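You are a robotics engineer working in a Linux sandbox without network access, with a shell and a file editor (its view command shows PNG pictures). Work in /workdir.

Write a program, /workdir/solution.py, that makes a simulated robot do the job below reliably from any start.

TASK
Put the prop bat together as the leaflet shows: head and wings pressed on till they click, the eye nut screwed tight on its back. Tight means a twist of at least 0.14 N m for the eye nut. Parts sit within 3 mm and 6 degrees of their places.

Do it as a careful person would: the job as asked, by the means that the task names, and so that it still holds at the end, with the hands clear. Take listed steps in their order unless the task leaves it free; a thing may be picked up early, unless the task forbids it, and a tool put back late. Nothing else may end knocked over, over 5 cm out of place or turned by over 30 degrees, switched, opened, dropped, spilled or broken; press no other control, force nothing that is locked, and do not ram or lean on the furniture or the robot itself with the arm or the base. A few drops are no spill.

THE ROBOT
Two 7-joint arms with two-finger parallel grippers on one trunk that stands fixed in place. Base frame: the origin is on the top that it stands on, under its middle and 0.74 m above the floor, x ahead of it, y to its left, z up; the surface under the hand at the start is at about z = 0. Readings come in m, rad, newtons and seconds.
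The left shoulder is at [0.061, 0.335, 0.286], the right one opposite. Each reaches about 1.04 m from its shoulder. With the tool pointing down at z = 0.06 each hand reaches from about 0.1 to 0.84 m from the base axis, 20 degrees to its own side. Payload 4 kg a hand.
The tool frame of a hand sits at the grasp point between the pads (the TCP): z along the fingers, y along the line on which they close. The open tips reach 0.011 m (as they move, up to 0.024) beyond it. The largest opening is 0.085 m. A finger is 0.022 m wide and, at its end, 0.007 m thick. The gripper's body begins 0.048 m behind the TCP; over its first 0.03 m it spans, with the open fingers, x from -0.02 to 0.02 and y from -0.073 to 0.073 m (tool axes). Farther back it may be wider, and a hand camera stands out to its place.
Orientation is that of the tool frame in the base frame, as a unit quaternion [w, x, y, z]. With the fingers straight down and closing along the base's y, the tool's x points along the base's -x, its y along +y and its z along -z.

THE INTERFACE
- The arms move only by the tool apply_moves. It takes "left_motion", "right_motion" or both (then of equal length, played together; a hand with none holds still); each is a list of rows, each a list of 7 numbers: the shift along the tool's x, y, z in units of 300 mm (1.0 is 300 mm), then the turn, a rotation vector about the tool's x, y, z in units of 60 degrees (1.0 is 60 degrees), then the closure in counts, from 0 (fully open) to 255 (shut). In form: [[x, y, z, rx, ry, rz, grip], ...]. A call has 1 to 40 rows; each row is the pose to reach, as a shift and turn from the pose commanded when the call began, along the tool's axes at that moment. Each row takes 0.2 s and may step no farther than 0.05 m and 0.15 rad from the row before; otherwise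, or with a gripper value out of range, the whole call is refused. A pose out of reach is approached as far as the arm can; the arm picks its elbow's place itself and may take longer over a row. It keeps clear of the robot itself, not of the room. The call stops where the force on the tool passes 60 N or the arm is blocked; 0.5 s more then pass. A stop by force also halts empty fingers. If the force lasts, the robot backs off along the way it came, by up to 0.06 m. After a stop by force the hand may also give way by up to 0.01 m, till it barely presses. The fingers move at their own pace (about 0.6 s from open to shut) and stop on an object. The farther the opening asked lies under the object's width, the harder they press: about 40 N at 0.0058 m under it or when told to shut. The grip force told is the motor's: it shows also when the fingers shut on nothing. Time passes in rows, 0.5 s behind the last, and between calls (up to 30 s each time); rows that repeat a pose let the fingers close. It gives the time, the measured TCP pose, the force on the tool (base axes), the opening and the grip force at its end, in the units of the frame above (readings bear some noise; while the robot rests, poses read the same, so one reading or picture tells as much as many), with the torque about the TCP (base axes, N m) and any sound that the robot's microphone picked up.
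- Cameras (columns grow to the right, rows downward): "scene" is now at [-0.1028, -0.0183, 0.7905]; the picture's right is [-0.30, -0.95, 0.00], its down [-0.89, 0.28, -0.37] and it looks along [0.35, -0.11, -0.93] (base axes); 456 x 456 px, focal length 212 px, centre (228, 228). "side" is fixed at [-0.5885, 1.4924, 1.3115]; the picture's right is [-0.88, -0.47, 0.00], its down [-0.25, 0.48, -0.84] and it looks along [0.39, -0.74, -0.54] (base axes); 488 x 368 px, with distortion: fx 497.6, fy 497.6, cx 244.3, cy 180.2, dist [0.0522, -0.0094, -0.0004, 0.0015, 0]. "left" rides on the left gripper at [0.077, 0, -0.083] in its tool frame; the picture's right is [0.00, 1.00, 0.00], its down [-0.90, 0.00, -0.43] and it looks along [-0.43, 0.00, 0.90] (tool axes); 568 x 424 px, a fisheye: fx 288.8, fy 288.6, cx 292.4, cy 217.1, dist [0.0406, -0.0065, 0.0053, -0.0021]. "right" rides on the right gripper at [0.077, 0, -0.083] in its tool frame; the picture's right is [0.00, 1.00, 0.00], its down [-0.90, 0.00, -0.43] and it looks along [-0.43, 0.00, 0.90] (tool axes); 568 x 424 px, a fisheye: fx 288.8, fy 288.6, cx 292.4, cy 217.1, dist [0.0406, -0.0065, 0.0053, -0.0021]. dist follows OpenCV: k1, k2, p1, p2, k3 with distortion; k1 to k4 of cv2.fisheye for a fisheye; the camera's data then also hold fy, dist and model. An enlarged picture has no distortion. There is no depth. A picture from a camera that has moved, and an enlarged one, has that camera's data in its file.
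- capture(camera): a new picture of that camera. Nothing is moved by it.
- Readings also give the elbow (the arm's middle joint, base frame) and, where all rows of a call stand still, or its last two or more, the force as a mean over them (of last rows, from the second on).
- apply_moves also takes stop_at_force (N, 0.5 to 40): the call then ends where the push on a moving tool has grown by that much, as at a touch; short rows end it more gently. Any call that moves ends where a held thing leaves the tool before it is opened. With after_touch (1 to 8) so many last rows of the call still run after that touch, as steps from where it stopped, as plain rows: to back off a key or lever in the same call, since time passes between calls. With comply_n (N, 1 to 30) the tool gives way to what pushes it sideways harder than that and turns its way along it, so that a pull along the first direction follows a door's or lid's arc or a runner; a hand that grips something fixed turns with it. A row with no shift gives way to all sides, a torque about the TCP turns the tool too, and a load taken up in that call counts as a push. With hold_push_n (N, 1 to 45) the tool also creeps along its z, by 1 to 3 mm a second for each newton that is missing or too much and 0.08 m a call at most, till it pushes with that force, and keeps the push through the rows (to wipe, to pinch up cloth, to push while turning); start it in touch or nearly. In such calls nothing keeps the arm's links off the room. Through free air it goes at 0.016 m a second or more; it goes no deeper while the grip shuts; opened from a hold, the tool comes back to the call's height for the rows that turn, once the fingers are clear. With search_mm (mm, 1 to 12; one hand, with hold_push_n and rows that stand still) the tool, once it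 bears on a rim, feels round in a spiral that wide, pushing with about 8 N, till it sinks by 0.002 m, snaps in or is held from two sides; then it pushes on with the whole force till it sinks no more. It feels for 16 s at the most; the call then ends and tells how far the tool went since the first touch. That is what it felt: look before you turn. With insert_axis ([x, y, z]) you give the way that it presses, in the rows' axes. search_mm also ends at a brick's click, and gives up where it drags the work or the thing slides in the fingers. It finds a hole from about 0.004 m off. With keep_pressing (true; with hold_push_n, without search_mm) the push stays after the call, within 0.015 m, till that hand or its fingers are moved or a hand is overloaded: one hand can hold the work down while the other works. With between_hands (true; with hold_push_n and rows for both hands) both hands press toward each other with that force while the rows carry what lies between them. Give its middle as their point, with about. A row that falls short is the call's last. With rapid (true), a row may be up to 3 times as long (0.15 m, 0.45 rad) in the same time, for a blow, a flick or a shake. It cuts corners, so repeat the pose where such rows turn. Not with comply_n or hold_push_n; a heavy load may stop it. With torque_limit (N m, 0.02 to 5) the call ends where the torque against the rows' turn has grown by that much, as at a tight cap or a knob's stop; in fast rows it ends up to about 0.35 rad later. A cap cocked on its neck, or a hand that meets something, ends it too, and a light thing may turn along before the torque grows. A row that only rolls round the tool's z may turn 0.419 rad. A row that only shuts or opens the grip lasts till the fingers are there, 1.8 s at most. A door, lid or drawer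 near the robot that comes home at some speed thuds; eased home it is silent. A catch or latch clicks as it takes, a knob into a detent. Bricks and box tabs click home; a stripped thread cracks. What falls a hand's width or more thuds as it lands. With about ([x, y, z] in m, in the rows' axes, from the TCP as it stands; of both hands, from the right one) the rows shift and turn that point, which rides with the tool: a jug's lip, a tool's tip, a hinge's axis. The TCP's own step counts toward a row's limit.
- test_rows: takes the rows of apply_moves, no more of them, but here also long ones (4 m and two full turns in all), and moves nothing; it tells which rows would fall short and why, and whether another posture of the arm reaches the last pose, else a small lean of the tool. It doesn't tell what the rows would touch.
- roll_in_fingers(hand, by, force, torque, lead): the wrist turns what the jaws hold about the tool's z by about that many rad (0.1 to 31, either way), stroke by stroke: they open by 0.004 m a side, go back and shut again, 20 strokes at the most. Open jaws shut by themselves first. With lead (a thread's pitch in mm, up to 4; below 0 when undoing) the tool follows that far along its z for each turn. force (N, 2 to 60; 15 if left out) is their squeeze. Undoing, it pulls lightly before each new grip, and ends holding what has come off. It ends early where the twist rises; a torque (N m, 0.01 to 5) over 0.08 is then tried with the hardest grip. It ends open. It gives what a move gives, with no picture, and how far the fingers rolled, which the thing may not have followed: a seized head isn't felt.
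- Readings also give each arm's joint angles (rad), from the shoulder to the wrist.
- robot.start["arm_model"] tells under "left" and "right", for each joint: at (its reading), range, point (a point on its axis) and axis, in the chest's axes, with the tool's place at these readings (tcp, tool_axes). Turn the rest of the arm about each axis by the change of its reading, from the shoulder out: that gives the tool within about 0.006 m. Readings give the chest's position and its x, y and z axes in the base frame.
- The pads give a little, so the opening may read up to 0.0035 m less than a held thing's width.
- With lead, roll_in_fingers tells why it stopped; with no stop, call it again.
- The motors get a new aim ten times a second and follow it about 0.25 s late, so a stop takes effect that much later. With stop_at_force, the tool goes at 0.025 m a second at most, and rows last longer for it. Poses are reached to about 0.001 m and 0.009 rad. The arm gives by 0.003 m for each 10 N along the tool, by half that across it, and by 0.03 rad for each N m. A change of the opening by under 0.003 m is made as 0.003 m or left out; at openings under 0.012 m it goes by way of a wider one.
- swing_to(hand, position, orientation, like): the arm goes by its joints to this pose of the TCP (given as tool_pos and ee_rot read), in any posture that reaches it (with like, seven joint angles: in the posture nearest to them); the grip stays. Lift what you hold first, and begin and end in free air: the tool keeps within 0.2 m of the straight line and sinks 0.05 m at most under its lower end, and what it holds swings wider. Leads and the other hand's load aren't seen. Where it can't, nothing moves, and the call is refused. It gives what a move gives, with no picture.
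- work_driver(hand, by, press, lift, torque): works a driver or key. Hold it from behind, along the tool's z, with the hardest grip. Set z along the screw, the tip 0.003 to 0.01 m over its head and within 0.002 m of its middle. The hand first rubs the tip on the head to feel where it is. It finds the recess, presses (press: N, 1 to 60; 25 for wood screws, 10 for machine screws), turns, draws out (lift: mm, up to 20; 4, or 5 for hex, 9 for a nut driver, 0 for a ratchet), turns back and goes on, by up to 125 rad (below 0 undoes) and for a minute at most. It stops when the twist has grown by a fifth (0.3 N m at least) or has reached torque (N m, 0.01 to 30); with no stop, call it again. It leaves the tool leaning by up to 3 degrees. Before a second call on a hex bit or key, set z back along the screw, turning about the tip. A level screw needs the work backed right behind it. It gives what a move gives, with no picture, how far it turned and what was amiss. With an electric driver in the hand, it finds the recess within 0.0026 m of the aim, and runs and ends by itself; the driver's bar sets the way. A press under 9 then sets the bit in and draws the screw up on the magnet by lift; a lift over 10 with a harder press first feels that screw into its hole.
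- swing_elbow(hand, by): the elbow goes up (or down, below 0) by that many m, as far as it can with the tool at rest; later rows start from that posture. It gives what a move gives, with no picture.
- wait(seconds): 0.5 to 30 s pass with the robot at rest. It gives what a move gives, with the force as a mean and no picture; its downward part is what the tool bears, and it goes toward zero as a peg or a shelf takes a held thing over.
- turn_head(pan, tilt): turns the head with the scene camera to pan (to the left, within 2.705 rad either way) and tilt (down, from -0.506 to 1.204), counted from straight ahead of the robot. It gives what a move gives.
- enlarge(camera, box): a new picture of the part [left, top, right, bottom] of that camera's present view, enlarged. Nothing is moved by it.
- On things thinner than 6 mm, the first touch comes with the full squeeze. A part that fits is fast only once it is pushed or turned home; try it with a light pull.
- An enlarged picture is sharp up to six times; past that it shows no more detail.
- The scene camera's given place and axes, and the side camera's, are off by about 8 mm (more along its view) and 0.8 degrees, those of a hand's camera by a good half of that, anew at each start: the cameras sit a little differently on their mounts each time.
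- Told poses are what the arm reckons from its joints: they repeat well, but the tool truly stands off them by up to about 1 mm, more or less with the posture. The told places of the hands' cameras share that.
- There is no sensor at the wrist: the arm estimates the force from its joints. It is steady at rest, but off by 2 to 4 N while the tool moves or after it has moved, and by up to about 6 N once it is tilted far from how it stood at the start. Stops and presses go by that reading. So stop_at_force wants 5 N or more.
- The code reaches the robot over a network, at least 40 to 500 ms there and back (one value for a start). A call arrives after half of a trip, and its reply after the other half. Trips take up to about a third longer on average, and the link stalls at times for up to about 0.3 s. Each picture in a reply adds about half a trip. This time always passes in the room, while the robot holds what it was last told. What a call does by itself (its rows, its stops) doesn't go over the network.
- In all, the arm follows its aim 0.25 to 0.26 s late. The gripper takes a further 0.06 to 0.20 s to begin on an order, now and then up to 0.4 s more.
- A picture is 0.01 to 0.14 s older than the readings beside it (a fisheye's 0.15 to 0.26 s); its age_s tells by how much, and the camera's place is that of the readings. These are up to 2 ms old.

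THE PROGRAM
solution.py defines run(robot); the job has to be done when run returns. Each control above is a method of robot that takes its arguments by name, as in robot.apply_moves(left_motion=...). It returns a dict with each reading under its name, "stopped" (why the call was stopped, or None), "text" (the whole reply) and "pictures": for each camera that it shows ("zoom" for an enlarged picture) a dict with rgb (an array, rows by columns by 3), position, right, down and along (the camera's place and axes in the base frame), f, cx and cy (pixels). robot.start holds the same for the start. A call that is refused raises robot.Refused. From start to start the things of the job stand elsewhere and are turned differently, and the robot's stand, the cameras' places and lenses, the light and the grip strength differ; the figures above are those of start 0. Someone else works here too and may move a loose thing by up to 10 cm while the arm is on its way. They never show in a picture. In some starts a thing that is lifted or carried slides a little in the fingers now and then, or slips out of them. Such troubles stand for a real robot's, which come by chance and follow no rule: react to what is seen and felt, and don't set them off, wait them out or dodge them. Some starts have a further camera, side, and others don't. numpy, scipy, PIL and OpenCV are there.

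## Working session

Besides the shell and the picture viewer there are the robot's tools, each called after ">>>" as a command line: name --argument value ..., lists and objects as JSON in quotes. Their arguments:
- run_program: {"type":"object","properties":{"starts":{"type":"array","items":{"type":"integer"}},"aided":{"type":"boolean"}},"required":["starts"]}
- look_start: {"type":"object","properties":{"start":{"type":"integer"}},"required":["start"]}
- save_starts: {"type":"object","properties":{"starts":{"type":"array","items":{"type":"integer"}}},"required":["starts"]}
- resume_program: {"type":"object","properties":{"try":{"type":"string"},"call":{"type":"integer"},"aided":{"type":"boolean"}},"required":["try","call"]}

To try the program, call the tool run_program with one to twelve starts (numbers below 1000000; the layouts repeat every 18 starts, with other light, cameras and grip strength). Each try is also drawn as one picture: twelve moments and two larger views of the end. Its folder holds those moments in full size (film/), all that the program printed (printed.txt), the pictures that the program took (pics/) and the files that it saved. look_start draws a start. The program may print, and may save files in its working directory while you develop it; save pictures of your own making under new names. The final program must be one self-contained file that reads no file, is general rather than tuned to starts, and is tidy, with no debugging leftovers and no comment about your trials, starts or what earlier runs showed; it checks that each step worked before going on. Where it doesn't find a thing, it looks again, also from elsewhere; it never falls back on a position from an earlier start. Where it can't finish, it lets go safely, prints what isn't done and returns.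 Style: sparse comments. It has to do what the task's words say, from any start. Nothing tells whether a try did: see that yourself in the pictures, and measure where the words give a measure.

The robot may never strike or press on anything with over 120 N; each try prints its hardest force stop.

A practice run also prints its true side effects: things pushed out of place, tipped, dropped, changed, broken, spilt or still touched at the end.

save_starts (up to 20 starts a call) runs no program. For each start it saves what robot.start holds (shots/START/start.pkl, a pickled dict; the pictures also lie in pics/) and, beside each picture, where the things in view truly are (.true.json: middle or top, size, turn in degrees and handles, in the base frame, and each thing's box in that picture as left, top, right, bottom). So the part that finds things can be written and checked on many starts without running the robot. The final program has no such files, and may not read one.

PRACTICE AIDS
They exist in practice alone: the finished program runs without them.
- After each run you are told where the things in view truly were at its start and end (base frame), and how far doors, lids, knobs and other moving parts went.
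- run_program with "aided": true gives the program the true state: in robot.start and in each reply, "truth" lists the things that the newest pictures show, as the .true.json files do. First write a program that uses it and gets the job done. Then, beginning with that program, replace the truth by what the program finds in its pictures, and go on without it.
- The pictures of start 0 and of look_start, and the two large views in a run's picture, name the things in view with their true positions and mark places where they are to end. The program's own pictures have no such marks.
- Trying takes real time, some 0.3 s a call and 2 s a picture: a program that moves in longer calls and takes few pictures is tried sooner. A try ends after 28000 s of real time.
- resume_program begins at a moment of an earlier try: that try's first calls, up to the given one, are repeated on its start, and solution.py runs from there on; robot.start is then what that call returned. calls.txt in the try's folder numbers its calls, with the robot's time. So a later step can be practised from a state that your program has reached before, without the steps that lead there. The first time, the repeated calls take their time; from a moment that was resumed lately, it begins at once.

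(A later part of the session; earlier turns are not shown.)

```bash
cd /workdir && cat src/d_room.py src/e_arm.py src/f_parts.py
```

```text
# ---------------------------------------------------------------- the table as a map of heights

CELL, CORNER, CELLS = 5 * MM, np.array([-0.25, -1.1]), (230, 440)
GRID = CORNER + CELL * np.indices(CELLS).transpose(1, 2, 0)


def cell_of(points):
    return tuple(((points[..., k] - CORNER[k]) / CELL + 0.5).astype(int).clip(0, CELLS[k] - 1) for k in (0, 1))


def footprint(points):
    mask = np.zeros(CELLS, np.uint8)
    corners = np.round((points[:, 1::-1] - CORNER[::-1]) / CELL * 16).astype(np.int32)
    return cv2.fillConvexPoly(mask, cv2.convexHull(corners), 1, cv2.LINE_8, 4) > 0


def widened(layer, cells):
    return cv2.dilate(layer.astype(np.float32), cv2.getStructuringElement(cv2.MORPH_ELLIPSE, (2 * cells + 1,) * 2))


def with_hulls(heights, hulls, T=np.eye(4)):
    for points in hulls:
        points = carry(T, points)
        heights = np.maximum(heights, footprint(points) * points[:, 2].max())
    return heights


def carve(views):
    """Takes for an obstacle whatever the views did not see the table through; the leaflets lean back.
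    Gives the heights and the cells that show bare table."""
    def votes(z, masks):
        points = np.dstack([GRID, np.full(CELLS, z)])
        return np.sum([sample(mask, view.project(points)) > 0.5 for view, mask in zip(views, masks)], 0)

    grounds = [view.ground for view in views]
    bare = votes(0, grounds) >= np.maximum(0.5 * votes(0, [~view.hidden for view in views]), 1)
    top = GRID[ndimage.binary_opening(bare, np.ones((7, 7)))]
    table = ndimage.binary_erosion(footprint(np.vstack([top, top + [1, 0]])), np.ones((7, 7)), border_value=1)
    solid = ndimage.binary_opening(~bare & table, np.ones((3, 3)))
    heights = solid * 0.09
    leaflets = ndimage.binary_opening(solid, np.ones((31, 1)))
    depth = np.cumsum(leaflets, 0)
    slope = np.where(leaflets, 0.02 + 2.75 * CELL * (depth - np.maximum.accumulate(depth * ~leaflets, 0)), np.inf)
    grounds = [ndimage.binary_erosion(mask, np.ones((5, 5))) for mask in grounds]
    for z in np.arange(0.09, 0.27, 0.02):
        solid &= votes(z, grounds) == 0
        heights[solid] = z + 0.02
    return np.minimum(heights, slope), table & (heights == 0)


def with_robot(heights, shoulders):
    """Puts the robot's own mast and arm bases into the map."""
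    for place in [np.zeros(3), *shoulders]:
        heights = heights * (norm(GRID - place[:2], axis=-1) > 0.09)
    mast = [rod((0, 0, 0), (0, 0, 65), 49, 24), box((-100, 70), (-28, 28), (0, 103)), rod((-5, 0, 0), (-50, 0, 350), 18)]
    return with_hulls(heights, [h * MM for h in mast] + [rod(p * [1, 1, 0], p + 0.05 * UP, 0.047, 24) for p in shoulders])


class Obstacles:
    """Says how near sets of points come to the things on the table: 0 is well clear, infinite is a clash."""

    def __init__(self, heights):
        self.layers = [(widened(heights, 5), 0.25), (widened(heights, 2), 2.0), (heights, np.inf)]

    def cost(self, T, points, slack=4 * MM):
        p = carry(T, points)
        cells, z = cell_of(p), np.maximum(p[..., 2], 1e-4) if slack == 0 else p[..., 2] - slack
        return np.max([np.where((layer[cells] > z).any(-1), price, 0) for layer, price in self.layers], 0)

    def hand_cost(self, T, opening):
        tips, rest = hand_points(opening)
        return np.maximum(self.cost(T, tips, 0), self.cost(T, rest))

    def bare(self, T, points):
        return ~(self.layers[0][0][cell_of(carry(T, points))] > 0).any(-1)


# ---------------------------------------------------------------- arms

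def link(axis, angle, length=0.0):
    """Poses that turn about y (1) or z (2) and then go along the new z."""
    i, j = (axis + 1) % 3, (axis + 2) % 3
    T = np.broadcast_to(np.eye(4), np.shape(angle) + (4, 4)).copy()
    T[..., i, i] = T[..., j, j] = np.cos(angle)
    T[..., j, i], T[..., i, j] = np.sin(angle), -np.sin(angle)
    T[..., :3, 3] = T[..., :3, 2] * length
    return T


def paced(path, stride, swing):
    """Picks poses from a dense path, at most `stride` and `swing` apart."""
    effort = np.cumsum([0] + [max(np.divide(apart(a, b), (stride, swing))) + 1e-9 for a, b in zip(path, path[1:])])
    count = int(np.ceil(effort[-1]))
    places = np.interp(np.arange(1, count + 1) * effort[-1] / count, effort, np.arange(len(path)))
    return [blend(path[int(k)], path[min(int(k) + 1, len(path) - 1)], k % 1) for k in places]


class Arm:
    UPPER, FORE, HAND = 0.421, 0.314, 0.3095
    HIGH, OPEN = 0.36, 0.085

    def __init__(self, robot, side):
        model = robot.start['arm_model'][side]
        self.robot, self.side, self.state = robot, side, robot.start
        self.shoulder = np.r_[model['point'][0][:2], 0] + robot.start['chest position']
        self.sense = np.sign(model['axis'][0][2])
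        self.lens = robot.start['pictures'][side]
        self.camera = inv(self.pose) @ camera_of(self.lens)
        self.count, self.tint, self.parked, self.calibrated = 0, None, False, False

    @property
    def pose(self):
        w, x, y, z = self.reading('ee_rot')
        return pose(self.reading('tool_pos'), Rotation.from_quat([x, y, z, w]).as_rotvec())

    @property
    def gap(self):
        return float(self.reading('finger_gap'))

    def reading(self, name):
        return np.array(self.state[f'{self.side}_{name}'])

    # The postures meant here have the elbow straight above the arm: the third joint stays at zero.

    def joints(self, T):
        d = T[..., :3, 3] - self.HAND * T[..., :3, 2] - self.shoulder
        bend = np.arccos((((d ** 2).sum(-1) - self.UPPER ** 2 - self.FORE ** 2) / (2 * self.UPPER * self.FORE)).clip(-1, 1))
        swivel = np.arctan2(d[..., 1], d[..., 0])
        lean = np.arctan2(norm(d[..., :2], axis=-1), d[..., 2]) - np.arctan2(
            self.FORE * np.sin(bend), self.UPPER + self.FORE * np.cos(bend))
        M = link(1, -lean - bend) @ link(2, -swivel) @ T
        return np.stack([swivel, lean, 0 * lean, bend, -np.arctan2(M[..., 1, 2], M[..., 0, 2]),
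                         np.arccos(M[..., 2, 2].clip(-1, 1)), np.arctan2(M[..., 2, 1], M[..., 2, 0])], -1)

    def forward(self, q):
        return (pose(self.shoulder) @ link(2, q[..., 0]) @ link(1, q[..., 1], self.UPPER) @ link(1, q[..., 3], self.FORE)
                @ link(2, -q[..., 4]) @ link(1, q[..., 5], self.HAND) @ link(2, np.pi - q[..., 6]))

    def roll(self):
        """The last joint's angle that the present pose would have, counted on from the one it has."""
        actual = self.sense * self.reading('joint angles')[6]
        return actual + wrap(self.joints(self.pose)[6] - actual)

    def strain(self, T):
        """0 for easy poses, up to 1 near the ends of the joints, infinite beyond."""
        q = self.joints(T)
        room = np.min([2.1 - abs(q[..., 0]), q[..., 1] + 0.6, (q[..., 3] - 0.4) * 0.6, (2.5 - q[..., 3]) * 1.5,
                       2.7 - abs(q[..., 4]), q[..., 5] - 0.15, 2.0 - q[..., 5], 2.9 - abs(q[..., 6])], 0)
        return np.where(room > 0, (1 - room / 0.5).clip(0) ** 2, np.inf)

    def rows(self, path):
        steps = inv(self.pose) @ np.array(path)
        return [[*shift, *turn, self.count] for shift, turn in
                zip((steps[:, :3, 3] / 0.3).tolist(), (turn_of(steps) / (60 * DEG)).tolist())]

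    def apply(self, rows, **options):
        self.parked = False
        self.state = self.robot.apply_moves(**{f'{self.side}_motion': rows}, **options)
        return self.state

    def follow(self, poses, **options):
        for k in range(0, len(poses), 18):
            reply = self.apply(self.rows(poses[k:k + 18] + poses[k:k + 18][-1:]), **options)
            if reply['stopped'] or 'out of reach' in reply['text']:
                raise Setback(f'the {self.side} arm was held up')

    def move(self, goal, stride=0.02, **options):
        self.follow(paced([self.pose, goal], stride, 0.1), **options)

    def settle(self, goal):
        for _ in range(4):
            shift, turn = apart(self.pose, goal)
            if shift < 0.4 * MM and turn < 0.6 * DEG:
                return
            self.move(goal)

    def nudge(self, shift, stride=2 * MM, **options):
        """Shifts the commanded pose, which in contact is not the measured one."""
        count = int(np.ceil(norm(shift) / stride))
        poses = [pose(np.multiply(shift, k / count)) @ self.pose for k in [*range(1, count + 1), count, count]]
        return self.apply(self.rows(poses), **options)

    def wait(self):
        self.apply([[0.0] * 6 + [self.count]] * 3)

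    def touch_down(self, reach, step=MM, force=3.5):
        """Sinks step by step until the tool bears on something, then eases off. Gives the pose at the touch."""
        self.wait()
        idle, asked = self.reading('force')[2], self.pose[2, 3]
        for _ in range(int(reach / step)):
            self.nudge(-step * UP)
            asked -= step
            if self.reading('force')[2] - idle > force:
                break
        touch = self.pose
        self.nudge(UP * max(touch[2, 3] - asked, 0.1 * MM))
        return touch

    def held_fast(self):
        """Tries with a light pull whether what the hand holds is fixed."""
        idle, steps, fast = self.reading('force')[2], 0, False
        while steps < 5 and not fast:
            self.nudge(1.2 * MM * UP)
            steps, fast = steps + 1, self.reading('force')[2] < idle - 5
        if fast:
            self.nudge(-1.2 * MM * steps * UP)
        return fast

    def grip(self, opening):
        self.count = int(np.clip(round((0.0852 - opening) / 0.000336), 0, 255)) if opening else 255
        for _ in range(2):
            self.apply([[0.0] * 6 + [self.count]])

    def can_follow(self, poses):
        rows = np.array(self.rows(poses[::-max(2, len(poses) // 30)][::-1]))
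        for before, turn in zip(rows[:, 3:6], rows[1:, 3:6]):
            other_way = turn - 6 * turn / (norm(turn) + 1e-9)
            if norm(other_way - before) < norm(turn - before):
                turn[:] = other_way
        try:
            return 'every row is in reach' in self.robot.test_rows(**{f'{self.side}_motion': rows.tolist()})['text']
        except self.robot.Refused:
            return False

    def way(self, goal, obstacles, load=None):
        """A low and clear way up, across and down to the goal, or None."""
        start, roll, shares = self.pose, self.roll(), np.linspace(0, 1, 50)[:, None]
        best = np.inf, None
        for level in (0.0, 0.07, 0.09, 0.12, 0.16, 0.21, 0.28, self.HIGH):
            ends = np.array([raised(T, max(0, level - T[2, 3])) for T in (start, goal)])
            a, b = self.joints(ends)
            a[6] = roll + wrap(a[6] - roll)
            across = self.forward(a + shares * (b - a))
            miss = ends[:, :3, 3] - across[[0, -1], :3, 3]
            across[:, :3, 3] += miss[0] + shares * (miss[1] - miss[0])
            across[:, 2, 3] = np.linspace(*ends[:, 2, 3], len(across))
            cost = obstacles.hand_cost(across, self.gap)
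            if load is not None:
                cost += obstacles.cost(across, load, 10 * MM)
            cost = cost.max() + cost.mean() + 4 * level + 3 * np.isinf(self.strain(across)).mean()
            if cost < best[0]:
                best = cost, np.concatenate([start[None], across, goal[None]])
        return best[1]

    def travel(self, goal, obstacles, load=None):
        """Goes to the goal round the obstacles; `load` holds points of what is carried, in the tool frame."""
        for last_try in (False, True):
            path = self.way(goal, obstacles, load)
            if path is None:
                break
            poses = paced(path, *((0.045, 0.13) if load is None else (0.03, 0.1)))
            if self.can_follow(poses):
                return self.follow(poses)
            if not last_try:
                self.state = self.robot.swing_elbow(hand=self.side, by=0.3)
        raise Setback(f'the {self.side} arm found no way')

    def above(self, T, roll=None):
        """An easy pose, high over the table, from which T is reached directly."""
        q = self.joints(T)
        radius = np.clip(norm(T[:2, 3] - self.shoulder[:2]), 0.3, 0.5)
        roll = np.clip(q[6] if roll is None else roll, -2.7, 2.7)
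        return flat(*self.shoulder[:2], q[0]) @ flat(radius, 0, roll, self.HIGH) @ FINGERS_DOWN

    def rise(self, obstacles):
        if self.pose[2, 3] < self.HIGH - 0.03:
            try:
                self.travel(self.above(self.pose, self.roll()), obstacles)
            except Setback:
                self.apply(self.rows(paced([self.pose, raised(self.pose, self.HIGH - self.pose[2, 3])], 0.04, 0.1)))
        if self.pose[2, 3] < self.HIGH - 0.05:
            raise Setback(f'the {self.side} arm could not rise')

    def swing(self, goal, obstacles):
        """Rises, then goes by the joints to a high pose and into the usual posture."""
        self.rise(obstacles)
        self.parked = False
        x, y, z, w = Rotation.from_matrix(goal[:3, :3]).as_quat().tolist()
        like = self.joints(goal) * [self.sense, 1, 1, 1, self.sense, 1, self.sense]
        try:
            self.state = self.robot.swing_to(hand=self.side, position=goal[:3, 3].tolist(), orientation=[w, x, y, z],
                                             like=like.tolist())
        except self.robot.Refused:
            self.travel(goal, obstacles)
        if apart(self.pose, goal)[0] > 0.03:
            raise Setback(f'the {self.side} arm could not swing over')

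    def park(self, obstacles):
        if not self.parked:
            outward = flat(*self.shoulder[:2], 1.1 * np.sign(self.shoulder[1]))
            self.swing(outward @ pose((0.45, 0, 0.4)) @ FINGERS_DOWN, obstacles)
            self.parked = True

    def capture(self):
        return self.picture(self.robot.capture(camera=self.side))

    def look(self, points, margin=0.012):
        """An enlarged picture of these points."""
        camera = self.pose @ self.camera
        uv = project(self.lens, camera, points)
        low, high = uv.min(0), uv.max(0)
        size = np.array(self.lens['rgb'].shape[1::-1])
        half = (high - low).max() / 2 + margin * self.lens['f'] / norm(points.mean(0) - camera[:3, 3])
        half = np.clip(half, 30, size.min() / 2)
        middle = np.clip((low + high) / 2, half, size - half)
        window = np.round(np.r_[middle - half, middle + half]).astype(int).tolist()
        return self.picture(self.robot.enlarge(camera=self.side, box=window))

    def picture(self, reply):
        data = next(iter(reply['pictures'].values()))
        return Picture(data, self.pose @ self.camera).without(fingers(self.gap), self.pose, 1.2 * MM)

    def calibrate(self):
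        """Finds how the camera sits on its mount from the outlines of the finger pads."""
        sights = []
        for opening in (0.028, self.OPEN):
            self.grip(opening)
            shape = fingers(self.gap)
            for pads in [shape.hulls[:2]] if opening < 0.05 else [shape.hulls[:1], shape.hulls[1:2]]:
                data = self.look(carry(self.pose, np.vstack(pads))).data
                sights.append((Picture(data, np.eye(4)), shape))
        found = fit(sights, inv(self.camera), (3, 3.5, 7, 0.3, 0.3, 0.05),
                    (14, 14, 10, 6, 4, 2.5, 1.5, 1, 0.6, 0.6, 0.4, 0.4), pivot=np.eye(4))
        if found.matched > 0.85:
            self.camera, self.calibrated = inv(found.pose), True


# ---------------------------------------------------------------- parts

def grasps(centre, closing, variants, width, opening, cost=0.0, mounts=(), up=UP):
    """Tool poses in a part's frame. A variant is a lean about the closing line (degrees), how far the tips go
    past the centre and how far the pads are set aside (mm). Those with a lean in `mounts` can fit the part."""
    closing = unit(closing)
    across = unit(np.cross(up, closing))
    up = np.cross(closing, across)
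    for lean, depth, aside in variants:
        z = -(np.cos(lean * DEG) * up + np.sin(lean * DEG) * across)
        at = (centre + z * depth + aside * np.cross(closing, z)) * MM - z * tip_reach(width * MM)
        for y in (closing, -closing):
            yield Grasp(frame(np.cross(y, z), y, z, at), width * MM, opening * MM, lean in mounts, cost)


def either_way(*variants):
    return [*variants, *((-lean, depth, -aside) for lean, depth, aside in variants if lean)]


class Part:
    """`ups` are the part's own directions that may point up as it lies on the table, the usual ones first."""

    def __init__(self, name, shape, ups, usual, holds, seat=(0, 0, 0), push=0):
        self.name, self.shape, self.usual, self.grasps, self.push = name, shape, usual, holds, push
        self.seat = pose(np.multiply(seat, MM))
        self.rests = [self.laid(pose(turn=Rotation.align_vectors([UP], [up])[0].as_rotvec())) for up in ups]
        self.rim = shape.points[np.unique(np.round(shape.points / 0.012), axis=0, return_index=True)[1]]
        self.wobble = (0.3, 0.2, 6)[usual - 1]
        self.play = (1.5, 0.3, 1.5, 1.5, 5, 1.5) if shape.dark else (0.6, 0.3, 3, 0.5, 2, 0.5)
        self.likeness = 0.7 if shape.dark else 0.58
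        self.pose, self.mounted, self.doubted = None, False, False
        self.mishaps = np.zeros((2, len(holds)))

    def laid(self, T):
        """The pose raised or lowered till the part just lies on the table."""
        return raised(T, -carry(T, self.shape.points)[:, 2].min() if T[2, 2] < 0.999 else -T[2, 3])


def make_parts():
    body = Part('body', Shape(body_hulls(), [rod((0, 0, 0), (0, 0, 12), 48, 24)]), [UP], 1,
                [*grasps((-15, 0, 58), (0, 1, 0), either_way((0, 7, 0), (22, 6, -1), (42, 5, -3)), 38.5, 49)])
    holds = [*grasps((5.5, 0, 21.3), (0.967, 0, -0.255),
                     either_way((0, 6, 0), (18, 6, 0), (36, 5, 0), (52, 5, 0), (70, 5, 0)), 37.4, 52, mounts=[0])]
    for closing in ((0, 1, 0), (0.52, 0.85, 0), (0.52, -0.85, 0)):
        holds += grasps((1.9, 0, 21), closing, either_way((32, 4.5, 0), (52, 4.5, 0), (70, 4.5, 0), (92, 5, 0)), 33, 50, 0.5)
    head = Part('head', head_shape(),
                [(0, 0.945, 0.326), (0, -0.945, 0.326), UP, (-0.39, 0.87, 0.29), (-0.39, -0.87, 0.29), (-0.76, 0, -0.65),
                 (0.93, 0, -0.35), (1, 0, 0), (-0.72, 0, 0.69), (0.63, 0.76, 0.15), (0.63, -0.76, 0.15)], 3, holds,
                (49, 0, 52), 26)
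    wings = []
    for name, sign in (('left wing', 1), ('right wing', -1)):
        holds = grasps((0, sign, 9), (sign, 0, 0), either_way((0, 3.5, 0), (22, 3, -2), (42, 3.5, -5)), 16, 32, mounts=[0, 22])
        holds = [g._replace(cost=0.3 * (g.pose[1, 0] * sign < 0) + 0.3 * abs(g.pose[1, 2])) for g in holds]
        holds += grasps((0, 0, 12), (0, 1, 0), either_way((0, 2.5, 0), (22, 1.5, -5), (42, 2.5, -7)), 16, 32, cost=1.0)
        wings.append(Part(name, Shape(wing_hulls() if sign > 0 else mirrored(wing_hulls())), [UP], 1, holds,
                          (8, 31 * sign, 58), 45))
    lying = (0, 0.978, -0.208)
    nut = Part('eye nut', Shape(nut_hulls(), dark=False), [lying, UP], 2,
               [*grasps((0, 0, 21.5), (1, 0, 0), [(57, 3.2, 8), (62, 3.2, 8), (80, 2.8, 6), (102, 4.6, 0), (130, 2.8, -7)], 28.9, 42),
                *grasps((0, 0, 21.5), (0, 1, 0), either_way((0, 10.5, 0), (25, 7, 0)), 6, 25, mounts=[0]),
                *grasps((0, 0.3, 18), (0, 0.208, 0.978), either_way((0, 5, 0), (28, 3, -6)), 36, 50, 0.6, up=lying)],
               (-12, 0, 77))
    return body, head, *wings, nut
```

```bash
cd /workdir && cat src/g_plan.py dev/trace.py dev/sm.py dev/ed.py dev/res.py dev/fv.py
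```

```text
# ---------------------------------------------------------------- planning

HOVER = 0.06
STROKE = np.linspace(0, np.pi, 7)
Move = namedtuple('Move', 'part arm grasp place seat')


def tool_cost(arms, T, opening, obstacles):
    """What it costs each arm to work at these tool poses; the arms are the last axis."""
    strain = np.stack([arm.strain(T) + 0.3 * arm.strain(raised(T, HOVER)) for arm in arms], -1)
    possible = np.isfinite(strain).any(-1)
    strain[possible] += obstacles.hand_cost(T[possible], opening)[:, None]
    return strain


def hold_costs(arms, part, poses, obstacles):
    """Costs of holding the part where it lies on the table, by pose, arm and grasp."""
    costs = np.full((len(poses), 2, len(part.grasps)), np.inf)
    for k, grasp in enumerate(part.grasps):
        T = poses @ grasp.pose
        clear = (carry(T, pad_points(grasp.width, grasp.opening))[..., 2].min(-1) > -1 * MM) & (abs(T[:, 2, 1]) < 0.45)
        clear &= T[:, 2, 2] < -0.4
        costs[clear, :, k] = tool_cost(arms, T[clear], grasp.opening, obstacles) + 0.3 * (1 + T[clear, 2, 2:3]) + grasp.cost
    return costs + 0.15 * part.mishaps ** 2


def seats(part, body_pose):
    """The poses in which the part may go onto the body; only the nut has a choice."""
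    yaws = np.zeros(1) if part.push else np.arange(0, 180, 15) * DEG
    return (body_pose @ part.seat)[..., None, :, :] @ link(2, yaws)


def mount_costs(arms, part, body_poses, obstacles):
    """Costs of fitting the part, by pose of the body, seat, arm and grasp."""
    goals = seats(part, body_poses)
    costs = np.full(goals.shape[:-2] + (2, len(part.grasps)), np.inf)
    for k, grasp in enumerate(part.grasps):
        if grasp.mounts:
            T = goals @ grasp.pose
            if part.push:
                costs[..., k] = tool_cost(arms, T, grasp.opening, obstacles) + grasp.cost
            else:
                sweep = tool_cost(arms, T[..., None, :, :] @ link(2, STROKE), 0.04, obstacles).max(-2)
                rolls = np.stack([arm.joints(T)[..., 6] for arm in arms], -1)
                costs[..., k] = np.where(rolls > 0, sweep, np.inf)
    return costs + 0.15 * part.mishaps ** 2


def spots(floor, near, reach, step, turn):
    """Upright poses over the free table."""
    every = int(round(step / CELL))
    places = GRID[::every, ::every][floor[::every, ::every]]
    places = places[(norm(places - near[:2], axis=1) < reach) & (places[:, 0] > 0.1)]
    poses = link(2, np.tile(np.arange(0, 360, turn) * DEG, (len(places), 1)))
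    poses[..., :2, 3] = places[:, None]
    return poses.reshape(-1, 4, 4)


def cheapest_transfer(poses, holding, finish):
    """poses[0] is where the part lies and the others are where it may be set down; `finish` is the cost of ending
    at each. Gives the cost, arm, grasp and pose of the first of up to three transfers."""
    value = finish[1:]
    for _ in range(2):
        onward = (holding[1:] + value[:, None, None]).min(0, initial=np.inf)
        value = np.minimum(finish[1:], (holding[1:] + onward).min((1, 2)) + 1.5)
    total = holding[0] + holding[1:] + (value + 1.5 * norm(poses[1:, :2, 3] - poses[0, :2, 3], axis=1))[:, None, None] + 1.5
    if not np.isfinite(total).any():
        return np.inf, None, None, None
    place, arm, grasp = np.unravel_index(total.argmin(), total.shape)
    return total.min(), arm, grasp, poses[1 + place]


class Planner:
    def __init__(self, arms, parts):
        self.arms, self.parts, self.body = arms, parts, parts[0]
        self.map(np.zeros(CELLS), np.zeros(CELLS, bool))

    def map(self, heights, bare):
        self.heights = with_robot(heights, [arm.shoulder for arm in self.arms])
        self.floor = ndimage.binary_erosion(bare & (self.heights == 0), np.ones((13, 13)))

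    def obstacles(self, leave_out=(), finished=False):
        """The things on the table; with `finished`, the bat takes the room that it will take in the end."""
        heights = self.heights
        for part in self.parts:
            if self.where(part) is not None and part not in leave_out:
                heights = with_hulls(heights, part.shape.hulls, self.where(part))
            if finished and part.push:
                heights = with_hulls(heights, part.shape.hulls, self.body.pose @ part.seat)
        return Obstacles(heights)

    def where(self, part):
        if part.mounted:
            return None if self.body.pose is None else self.body.pose @ part.seat
        return part.pose

    def bat(self):
        return [part for part in self.parts if part.mounted or part is self.body]

    def next_move(self, part, ahead=False):
        """Either the grasp and seat that fit the part, or a place to set it down on the way there, or None.
        Planning `ahead` leaves the part where it can be taken beside the finished bat."""
        fitting = mount_costs(self.arms, part, self.body.pose, self.obstacles([part, *self.bat()]))
        now, later = self.obstacles([part]), self.obstacles([part], True)
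        here = part.laid(part.pose)
        here = here if abs(here[2, 3] - part.pose[2, 3]) < 3 * MM else part.pose
        present = hold_costs(self.arms, part, here[None], now)[0]
        if not np.isfinite(present).any():
            return None
        lying = [part.laid(flat(*-here[:2, 3], 0) @ here)] * bool(here[2, 2] < 0.95)
        for rests, near, reach in ((lying, self.body.pose, 0.6), (part.rests, here, 0.2)):
            poses = spots(self.floor, near[:3, 3], reach, 0.04, 30)
            poses = np.concatenate([poses, *(poses @ rest for rest in rests)])
            poses = np.concatenate([here[None], poses[later.bare(poses, part.rim)]])
            holding = hold_costs(self.arms, part, poses, later)
            if not ahead:
                holding[0] = present
            direct = np.where(poses[:, 2, 2, None, None] > 0.95, holding + fitting.min(0), np.inf)
            finish = direct.min((1, 2)) + norm(poses[:, :2, 3] - self.body.pose[:2, 3], axis=1)
            holding[0] = present
            cost, arm, grasp, target = cheapest_transfer(poses, holding, finish)
            if cost < finish[0]:
                return Move(part, self.arms[arm], part.grasps[grasp], target, None)
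            if np.isfinite(finish[0]):
                arm, grasp = np.unravel_index(direct[0].argmin(), direct[0].shape)
                return Move(part, self.arms[arm], part.grasps[grasp], None, fitting[:, arm, grasp].argmin())
        return None

    def body_move(self, blocked=None):
        """The shortest move of the bat that leaves room for all that goes on it and round a part that it blocks.
        None if it is best left where it is."""
        body, fixed = self.body, Obstacles(self.heights)
        wanted = [part for part in self.parts[1:] if not part.mounted]
        rim = np.vstack([carry(part.seat, part.rim) for part in self.bat()])

        def costs(poses):
            total = np.zeros(len(poses))
            for part in self.parts[1:4]:
                for yaw in (0, -12 * DEG):
                    total += fixed.cost(poses @ link(2, yaw) @ part.seat, part.rim) * (1 + (yaw == 0))
            for part in wanted:
                possible = np.isfinite(total)
                total[possible] += mount_costs(self.arms, part, poses[possible], fixed).min((1, 2, 3), initial=np.inf)
            if blocked:
                room = norm((carry(poses, rim) - blocked.shape.centre(blocked.pose))[..., :2], axis=-1).min(-1)
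                total += 100 * (blocked.shape.radius + 0.05 - room).clip(0)
            return total

        here = costs(body.pose[None])[0]
        if here < 1.5:
            return None
        others = self.obstacles(self.bat())
        poses = spots(self.floor, body.pose[:3, 3], 0.2, 0.02, 20)
        poses = np.concatenate([body.pose[None], poses[others.cost(poses, rim, 0) < 1]])
        finish = costs(poses) + 10 * norm(poses[:, :2, 3] - body.pose[:2, 3], axis=1) + 0.3 * abs(
            turn_of(inv(body.pose) @ poses)[:, 2])
        for part in wanted:
            if part.pose is not None:
                finish += 15 * (0.16 - norm(poses[:, :2, 3] - part.pose[:2, 3], axis=1)).clip(0)
        holding = hold_costs(self.arms, body, poses, others)
        holding[0] = hold_costs(self.arms, body, poses[:1], self.obstacles([body]))[0]
        cost, arm, grasp, target = cheapest_transfer(poses, holding, finish)
        return Move(body, self.arms[arm], body.grasps[grasp], target, None) if cost < here + 1 + 20 * bool(blocked) else None

# ---- development only: tracing
import pickle as _pk, time as _time, traceback as _tb, zlib as _zl
np.set_printoptions(precision=1, suppress=True, linewidth=220)
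_F = open('trace.txt', 'w'); _G = open('moves.txt', 'w'); _S = dict(n=0, depth=0, truth={}, pic=0, fits=[], job=None)
_NM = {'body':'bat body','head':'bat head','left wing':'left bat wing','right wing':'right bat wing','eye nut':'eye nut'}
_MID = {'head':[5.3,0,24.7],'eye nut':[0,0,18.7],'body':[-1.6,0,42],'left wing':[-4.3,63.5,7.7],'right wing':[-4.3,-63.5,7.7]}
def _log(*a): print(f"{_S['n']:4d}", ' ' * _S['depth'], *a, file=_F, flush=True)
class _Rec:
    def __init__(s, r): s.__dict__['r'] = r
    def __getattr__(s, n):
        v = getattr(s.r, n)
        if n in ('start', 'Refused'): return v
        def f(**kw):
            _S['n'] += 1
            try: o = v(**kw)
            except s.r.Refused as e: _log('REFUSED', n, str(e)[:200]); raise
            if n in ('capture', 'enlarge'):
                _S['pic'] += 1; _S['truth'] = {t['name']: t for t in o.get('truth') or []}
            elif n == 'test_rows':
                if 'every row' not in o['text']:
                    a = _S['job'].arms['right_motion' in kw]; r = np.array(list(kw.values())[0][-1])
                    _log('TEST', o['text'][:260].replace('\n', ' '), a.reading('joint angles'), a.joints(a.pose), a.joints(a.pose @ pose(r[:3] * 0.3, r[3:6] * 60 * DEG)))
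            else:
                x = [l for l in o['text'].split('\n') if 'heard' in l or 'out of reach' in l]
                for sd in ('left', 'right'):
                    if sd + '_motion' in kw or kw.get('hand') == sd:
                        print(_S['n'], n[:5], sd[0], len(kw.get(sd + '_motion', [])), 'p', np.array(o[sd + '_tool_pos']) / MM, 'F', np.array(o[sd + '_force']), 'T', np.array(o[sd + '_torque']) * 10,
                              'gap', round(o[sd + '_finger_gap'] / MM, 1), 'q', np.array(o[sd + '_joint angles']), file=_G, flush=True)
                if o['stopped'] or x: _log('EVENT', n, str(o['stopped'])[:150], x, [round(o[k + '_finger_gap'] / MM, 1) for k in ('left', 'right')])
            return o
        return f
def _err(name, T):
    t = _S['truth'].get(_NM[name])
    if not t or T is None: return ''
    c = carry(T, np.array([_MID[name]]) * MM)[0]
    return f"err {(c - t['centre']) / MM} yaw {wrap(yaw_of(T) - t['yaw'] * DEG) / DEG:.1f} tilt {np.arccos(np.clip(T[2,2],-1,1)) / DEG:.1f}/{t['tilt']}"
def _p(T): return 'None' if T is None else f'{T[:3,3] / MM} y{yaw_of(T) / DEG:.0f} t{np.arccos(np.clip(T[2,2],-1,1)) / DEG:.0f}'
def _wrap(cls, name, before=None, after=None):
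    old = getattr(cls, name)
    def new(*a, **k):
        if before: _log(name, before(*a, **k))
        _S['depth'] += 1
        try: r = old(*a, **k)
        except Setback as e:
            _S['depth'] -= 1
            if not hasattr(e, 'told'): e.told = 1; _log('SETBACK in', name, e)
            raise
        _S['depth'] -= 1
        if after: _log(name, '->', after(r, *a, **k))
        return r
    setattr(cls, name, new)
_fit = fit
def fit(sights, T, doubt, *a, **k):
    r = _fit(sights, T, doubt, *a, **k); _S['last'] = r
    _S.setdefault('q', []).append(f'{r.matched:.2f}/{r.seen:.2f}')
    p, sh = sights[0]
    _S['fits'].append(dict(n=_S['n'], pic=_S['pic'], camera=p.camera, hidden=_zl.compress(np.packbits(p.hidden).tobytes()), guess=T, doubt=doubt, args=a, kw=k, result=tuple(r),
                           lens={x: y for x, y in p.data.items() if x != 'rgb'}, uv=outline(p, sh, r.pose)[1].astype(np.float16), points=len(sh.points), truth=_S['truth']))
    _S.setdefault('rgb', {}).setdefault(_S['pic'], cv2.imencode('.png', p.data['rgb'])[1]) if len(sights) == 1 else None
    return r
def _q():
    q = _S.pop('q', []); return f"pic {_S['pic']} q " + ' '.join(q)
def _st(arm): return f"z {arm.pose[2,3] / MM:.1f} F {arm.reading('force')} gap {arm.gap / MM:.1f} g {float(arm.reading('gripper_force')):.0f}"
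_wrap(Job, 'scan', lambda s, st, *a: st)
_wrap(Arm, 'calibrate', None, lambda r, s: f'{s.calibrated} {_q()}')
_wrap(Job, 'examine', None, lambda r, s, arm, part, guess, *a: f'{part.name} {_p(r)} {_q()} {_err(part.name, r)}' + ('' if r is not None else ' guess ' + _err(part.name, guess)))
_wrap(Job, 'step', lambda s, m: f"{m.part.name} {m.arm.side} g{[g is m.grasp for g in m.part.grasps].index(True)} " + (f'seat {m.seat}' if m.seat is not None else '> ' + _p(m.place)))
_wrap(Arm, 'held_fast', None, lambda r, s: r)
_wrap(Job, 'nut_heading', None, lambda r, s, p: f'{r} {_q()}')
_wrap(Job, 'take', None, lambda r, s, part, m: 'None' if r is None else f"{_st(m.arm)} off {(r @ m.grasp.pose)[:3,3] / MM} {turn_of(r @ m.grasp.pose) / DEG} q3 {m.arm.reading('joint angles')[2]:.1f}")
def _ih(r, s, arm, part, held):
    c = pose((0, 0, tip_reach(arm.gap) - 5 * MM)); D = inv(c) @ r @ inv(held) @ c
    return f'{_q()} moved {D[:3,3] / MM} {turn_of(D) / DEG} {_err(part.name, arm.pose @ r)} gap {arm.gap / MM:.1f}'
_wrap(Job, 'in_hand', None, _ih)
_wrap(Job, 'line_up', None, lambda r, s, arm, part, held, seat: f"{_q()} body {_err('body', s.body.pose)} off {(arm.pose[:3,3] - r[0][:3,3]) / MM} home z {r[0][2,3] / MM:.1f} {_st(arm)}")
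_wrap(Arm, 'nudge', None, lambda r, s, shift, *a, **k: f'{np.asarray(shift) / MM} {_st(s)}')
_wrap(Job, 'twist', None, lambda r, s, arm, held, a: f"{a / DEG:.0f} along {r / DEG:.1f} sum {s.turned / TURN:.2f} {_q()} {_st(arm)} Tz {arm.reading('torque')[2]:.2f} " + ' '.join(f"{n[:3]} {t['yaw']} {np.array(t['centre']) / MM}" for n, t in _S['truth'].items() if n in ('eye nut', 'bat body')))
for _n in ('travel', 'follow', 'swing', 'rise'): _wrap(Arm, _n)
def _timed(name):
    old = getattr(Planner, name)
    def new(s, *a):
        t = _time.process_time(); r = old(s, *a); t = _time.process_time() - t
        if t > 6 or (r is None and name == 'next_move'): _log('NOPLAN' if r is None else 'SLOW', name, [getattr(x, 'name', x) for x in a], f'{t:.0f}s')
        return r
    setattr(Planner, name, new)
_timed('next_move'); _timed('body_move')
_wrap(Arm, 'touch_down', None, lambda r, s, *a, **k: f'pads at {carry(r, pad_points(s.gap))[:, 2].min() / MM:.1f}')
_wrap(Job, 'press_on'); _wrap(Job, 'screw_on')
def _snap(s):
    return dict(arms=[{k: (dict(v, rgb=np.zeros_like(v['rgb'])) if k == 'lens' else {a: b for a, b in v.items() if a.startswith(('left', 'right'))} if k == 'state' else v) for k, v in a.__dict__.items() if k != 'robot'} for a in s.arms],
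                parts=[dict(pose=p.pose, mounted=p.mounted, mishaps=p.mishaps.copy()) for p in s.parts], heights=s.planner.heights, floor=s.planner.floor)
_step = Job.step
def _stp(s, *a):
    _S.setdefault('snaps', {})[_S['n']] = _zl.compress(_pk.dumps(_snap(s))); _pk.dump(_S['snaps'], open('snaps.pkl', 'wb')); return _step(s, *a)
Job.step = _stp
_RESUME = None
def _restore(s, r):
    import base64
    d = _pk.loads(_zl.decompress(base64.b64decode(_RESUME)))
    s.arms = [Arm.__new__(Arm) for _ in range(2)]
    for a, v in zip(s.arms, d['arms']): a.__dict__.update(v); a.robot = r
    s.parts = make_parts(); s.body, s.nut = s.parts[0], s.parts[-1]; s.tight = False; s.turned = 0.0; s.near = -0.2
    for p, v in zip(s.parts, d['parts']): p.__dict__.update(v)
    s.planner = Planner(s.arms, s.parts); s.planner.heights, s.planner.floor = d['heights'], d['floor']; s.survey = lambda: None
_init = Job.__init__
def _i(s, r): (_restore if _RESUME else _init)(s, r); _S['job'] = s
Job.__init__ = _i
_run = run
def run(robot):
    t0 = _time.process_time()
    try: _run(_Rec(robot))
    except Exception: _log(_tb.format_exc()); print(_tb.format_exc()[-400:])
    j = _S['job']; _log('END', [(p.name, p.mounted) for p in j.parts[1:]], j.tight, f"cpu {_time.process_time() - t0:.0f} pics {_S['pic']}")
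    _pk.dump(dict(fits=_S['fits'], rgb=_S.get('rgb'), heights=j.planner.heights.astype(np.float16), floor=j.planner.floor), open('fits.pkl', 'wb'))
# summary of a run: sm.py run [pattern]
import sys,glob,re
pat=re.compile(sys.argv[2] if len(sys.argv)>2 else 'SETBACK|NOPLAN|REFUSED|END|Error|EVENT.*(force|block|reach|thud|crack|left the)')
for d in sorted(glob.glob(f'/workdir/runs/{int(sys.argv[1]):03d}_start*'),key=lambda d:int(d.split('start')[1])):
    print('##',d.split('/')[-1])
    try: L=open(d+'/trace.txt').read().split('\n')
    except Exception as e: print(e); continue
    last=None;k=0
    for l in L:
        if pat.search(l):
            key=re.sub(r'^\s*\d+\s+','',l)
            if key==last: continue
            last=key;k+=1
            if k<=int(sys.argv[3] if len(sys.argv)>3 else 8) or 'END' in l: print(re.sub(r' +',' ',l)[:230].replace("[('head', True), ('left wing', True), ('right wing', True), ('eye nut', True)]",'ALL'))
def sub(f,a,b,n=1):
    f=f if '/' in f else __import__('glob').glob(f'/workdir/src/{f}_*.py')[0]
    s=open(f).read(); assert s.count(a)>=1,(f,a); open(f,'w').write(s.replace(a,b) if n==0 else s.replace(a,b,n))
def between(f,a,b,new):
    f=f if '/' in f else __import__('glob').glob(f'/workdir/src/{f}_*.py')[0]
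    s=open(f).read(); i=s.index(a); j=s.index(b,i+1) if b else len(s); open(f,'w').write(s[:i]+new+s[j:])
# res.py run start call [extra.py]: builds a solution.py that goes on from the state saved at that call
import sys,glob,pickle,base64,subprocess
subprocess.run(['/workdir/dev/build.sh'])
d=glob.glob(f'/workdir/runs/{int(sys.argv[1]):03d}_start{sys.argv[2]}')[0]
S=pickle.load(open(d+'/snaps.pkl','rb')); print(list(S))
with open('/workdir/solution.py','a') as f:
    f.write(f'\n_RESUME = {base64.b64encode(S[int(sys.argv[3])])!r}\n')
    if len(sys.argv)>4: f.write(open(sys.argv[4]).read())
# usage: fv.py run start fitidx... | 'pic:a,b'
import sys,pickle,zlib
from ns import *
def loadfits(run,start='*'):
    d=glob.glob(f'/workdir/runs/{int(run):03d}_start{start}')[0]
    return pickle.load(open(d+'/fits.pkl','rb'))
def getpic(D,f):
    rgb=cv2.imdecode(D['rgb'][f['pic']],1)
    p=Picture(dict(f['lens'],rgb=rgb),f['camera'])
    p.hidden=np.unpackbits(np.frombuffer(zlib.decompress(f['hidden']),np.uint8))[:rgb.shape[0]*rgb.shape[1]].reshape(rgb.shape[:2])>0
    return p
def show(D,f):
    p=getpic(D,f); im=p.data['rgb'].copy()
    edge=p.hidden^ndimage.binary_erosion(p.hidden); im[edge]=(0,120,255)
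    for u in f['uv'].astype(float):
        x,y=np.round(u).astype(int)
        if 0<=y<im.shape[0] and 0<=x<im.shape[1]: im[y:y+2,x:x+2]=(255,0,0) if p.hidden[y,x] else (0,255,0)
    return im
if __name__=='__main__':
    D=loadfits(sys.argv[1],sys.argv[2]); pics=[int(a) for a in sys.argv[3].split(',')]
    fs=[]
    for n in pics:
        c=[f for f in D['fits'] if f['pic']==n]
        fs+= c if len(sys.argv)>4 else [max(c,key=lambda f:f['result'][1])]
    sheet([show(D,f) for f in fs],min(3,len(fs)),size=440,tags=[f"p{f['pic']} {f['result'][1]:.2f}/{f['result'][2]:.2f}" for f in fs])
```

>>> run_program --starts '[1,3,5,7,9,10]' --aided true

```text
start 1: the program ran to its end; ended at 765 s after 487 calls; force stops 0; side effects: none; picture: runs/024_start1/film.png
truly, at the start (base frame, m): bat body middle [0.272, 0.119, 0.042], turned 90.0 degrees; bat head middle [0.348, -0.105, 0.016], turned 25.0 degrees; left bat wing middle [0.191, -0.168, 0.008], turned 129.0 degrees; right bat wing middle [0.361, -0.257, 0.008], turned 91.0 degrees; eye nut middle [0.425, -0.127, 0.006], turned -87.0 degrees; bat leaflet middle [0.605, 0.06, 0.133], turned -89.0 degrees; small headstone middle [0.33, 0.315, 0.044], turned -90.0 degrees
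truly, at the end (base frame, m): bat body middle [0.275, 0.118, 0.042], turned 66.0 degrees; bat head middle [0.297, 0.17, 0.077], turned 67.0 degrees; left bat wing middle [0.19, 0.16, 0.066], turned 67.0 degrees; right bat wing middle [0.363, 0.084, 0.066], turned 65.0 degrees; eye nut middle [0.27, 0.109, 0.096], turned -120.0 degrees; tall picket middle [0.278, 0.753, 0.089], turned -90.0 degrees; tall picket middle [0.278, 0.697, 0.089], turned -90.0 degrees; short picket middle [0.222, 0.753, 0.074], turned -90.0 degrees; short picket middle [0.222, 0.697, 0.074], turned -90.0 degrees
The bat is assembled.

start 3: the program ran to its end; ended at 1164 s after 802 calls; force stops 0; side effects: none; picture: runs/024_start3/film.png
truly, at the start (base frame, m): bat body middle [0.233, -0.095, 0.042], turned -126.0 degrees; bat head middle [0.171, 0.217, 0.016], turned -60.0 degrees; left bat wing middle [0.268, -0.287, 0.008], turned 166.0 degrees; right bat wing middle [0.366, 0.088, 0.008], turned 136.0 degrees; eye nut middle [0.415, -0.087, 0.006], turned 87.0 degrees; bat leaflet middle [0.596, -0.071, 0.133], turned -86.0 degrees; small headstone middle [0.33, 0.315, 0.044], turned -90.0 degrees; finial middle [0.267, 0.287, 0.024], turned 90.0 degrees
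truly, at the end (base frame, m): bat body middle [0.37, -0.099, 0.042], turned -166.0 degrees; bat head middle [0.315, -0.112, 0.077], turned -166.0 degrees; left bat wing middle [0.387, -0.192, 0.066], turned -166.0 degrees; right bat wing middle [0.343, -0.008, 0.066], turned -167.0 degrees; eye nut middle [0.38, -0.097, 0.096], turned 22.0 degrees; tall picket middle [0.278, 0.697, 0.089], turned -90.0 degrees
the left arm was held up
the left arm found no way
the left arm was held up
the left wing was not gripped well
the right arm was held up
The bat is assembled.

start 5: the program ran to its end; ended at 252 s after 151 calls; force stops 0; side effects: none; picture: runs/024_start5/film.png
truly, at the start (base frame, m): bat body middle [0.393, -0.239, 0.042], turned -21.0 degrees; bat head middle [0.245, 0.061, 0.016], turned 92.0 degrees; left bat wing middle [0.133, -0.138, 0.008], turned 108.0 degrees; right bat wing middle [0.123, 0.114, 0.008], turned 2.0 degrees; eye nut middle [0.404, -0.044, 0.006], turned -89.0 degrees; bat leaflet middle [0.597, -0.042, 0.133], turned -91.0 degrees; small headstone middle [0.33, 0.315, 0.044], turned -90.0 degrees
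truly, at the end (base frame, m): bat body middle [0.37, -0.241, 0.042], turned -20.0 degrees; bat head middle [0.269, 0.037, 0.013], turned 59.0 degrees; left bat wing middle [0.133, -0.138, 0.008], turned 108.0 degrees; right bat wing middle [0.123, 0.114, 0.008], turned 2.0 degrees; eye nut middle [0.429, 0.058, 0.018], turned 149.0 degrees; tall picket middle [0.278, 0.697, 0.089], turned -90.0 degrees; short picket middle [0.222, 0.697, 0.074], turned -90.0 degrees
the right arm was held up
Not done: head, left wing, right wing, eye nut

start 7: the program ran to its end; ended at 819 s after 581 calls; force stops 0; side effects: none; picture: runs/024_start7/film.png
truly, at the start (base frame, m): bat body middle [0.351, -0.086, 0.042], turned -83.0 degrees; bat head middle [0.372, 0.059, 0.016], turned 174.0 degrees; left bat wing middle [0.186, -0.155, 0.008], turned -180.0 degrees; right bat wing middle [0.348, 0.193, 0.008], turned 92.0 degrees; eye nut middle [0.301, 0.077, 0.006], turned 175.0 degrees; small headstone middle [0.33, 0.315, 0.044], turned -90.0 degrees; bat leaflet middle [0.578, 0.067, 0.133], turned -87.0 degrees; finial middle [0.267, 0.287, 0.024], turned 90.0 degrees; finial middle [0.267, 0.345, 0.024], turned 90.0 degrees; finial middle [0.211, 0.287, 0.024], turned 90.0 degrees; finial middle [0.211, 0.345, 0.024], turned 90.0 degrees; fence leaflet middle [0.613, 0.52, 0.133], turned -90.0 degrees; fence cross rail middle [0.33, 0.52, 0.006], turned -90.0 degrees
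truly, at the end (base frame, m): bat body middle [0.355, -0.118, 0.042], turned -145.0 degrees; bat head middle [0.309, -0.151, 0.077], turned -144.0 degrees; left bat wing middle [0.405, -0.197, 0.066], turned -144.0 degrees; right bat wing middle [0.296, -0.043, 0.066], turned -145.0 degrees; eye nut middle [0.363, -0.112, 0.096], turned 30.0 degrees; tall picket middle [0.278, 0.753, 0.089], turned -90.0 degrees; tall picket middle [0.278, 0.697, 0.089], turned -90.0 degrees; short picket middle [0.222, 0.753, 0.074], turned -90.0 degrees; short picket middle [0.222, 0.697, 0.074], turned -90.0 degrees
The bat is assembled.

start 9: the program ran to its end; ended at 868 s after 618 calls; force stops 0; side effects: none; picture: runs/024_start9/film.png
truly, at the start (base frame, m): bat body middle [0.277, 0.16, 0.042], turned 34.0 degrees; bat head middle [0.358, -0.043, 0.016], turned -77.0 degrees; left bat wing middle [0.163, -0.174, 0.008], turned -178.0 degrees; right bat wing middle [0.415, -0.159, 0.008], turned 1.0 degrees; eye nut middle [0.289, -0.273, 0.006], turned -6.0 degrees; bat leaflet middle [0.626, -0.155, 0.133], turned -91.0 degrees; small headstone middle [0.33, 0.315, 0.044], turned -90.0 degrees; finial middle [0.267, 0.287, 0.024], turned 90.0 degrees
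truly, at the end (base frame, m): bat body middle [0.266, 0.162, 0.042], turned -84.0 degrees; bat head middle [0.272, 0.106, 0.077], turned -83.0 degrees; left bat wing middle [0.36, 0.168, 0.066], turned -83.0 degrees; right bat wing middle [0.172, 0.146, 0.066], turned -84.0 degrees; eye nut middle [0.265, 0.172, 0.096], turned 120.0 degrees; tall picket middle [0.278, 0.697, 0.089], turned -90.0 degrees; short picket middle [0.222, 0.753, 0.074], turned -90.0 degrees; short picket middle [0.222, 0.697, 0.074], turned -90.0 degrees
The bat is assembled.

start 10: the program ran to its end; ended at 1190 s after 761 calls; force stops 0; side effects: none; picture: runs/024_start10/film.png
truly, at the start (base frame, m): bat body middle [0.188, 0.023, 0.042], turned -11.0 degrees; bat head middle [0.302, 0.044, 0.016], turned 169.0 degrees; left bat wing middle [0.165, -0.14, 0.008], turned -145.0 degrees; right bat wing middle [0.395, -0.138, 0.008], turned 95.0 degrees; eye nut middle [0.399, 0.002, 0.006], turned -163.0 degrees; bat leaflet middle [0.598, -0.07, 0.133], turned -89.0 degrees; small headstone middle [0.33, 0.315, 0.044], turned -90.0 degrees; finial middle [0.267, 0.287, 0.024], turned 90.0 degrees; finial middle [0.267, 0.345, 0.024], turned 90.0 degrees; finial middle [0.211, 0.287, 0.024], turned 90.0 degrees; finial middle [0.211, 0.345, 0.024], turned 90.0 degrees
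truly, at the end (base frame, m): bat body middle [0.185, 0.018, 0.042], turned -34.0 degrees; bat head middle [0.231, -0.013, 0.077], turned -33.0 degrees; left bat wing middle [0.241, 0.094, 0.066], turned -34.0 degrees; right bat wing middle [0.135, -0.063, 0.066], turned -35.0 degrees; eye nut middle [0.176, 0.024, 0.096], turned 65.0 degrees; tall picket middle [0.278, 0.753, 0.089], turned -90.0 degrees; tall picket middle [0.278, 0.697, 0.089], turned -90.0 degrees; short picket middle [0.222, 0.697, 0.074], turned -90.0 degrees
the left wing was not gripped well
the left arm was held up
the left arm was held up
the left arm was held up
the right arm was held up
the right arm was held up
The bat is assembled.
```

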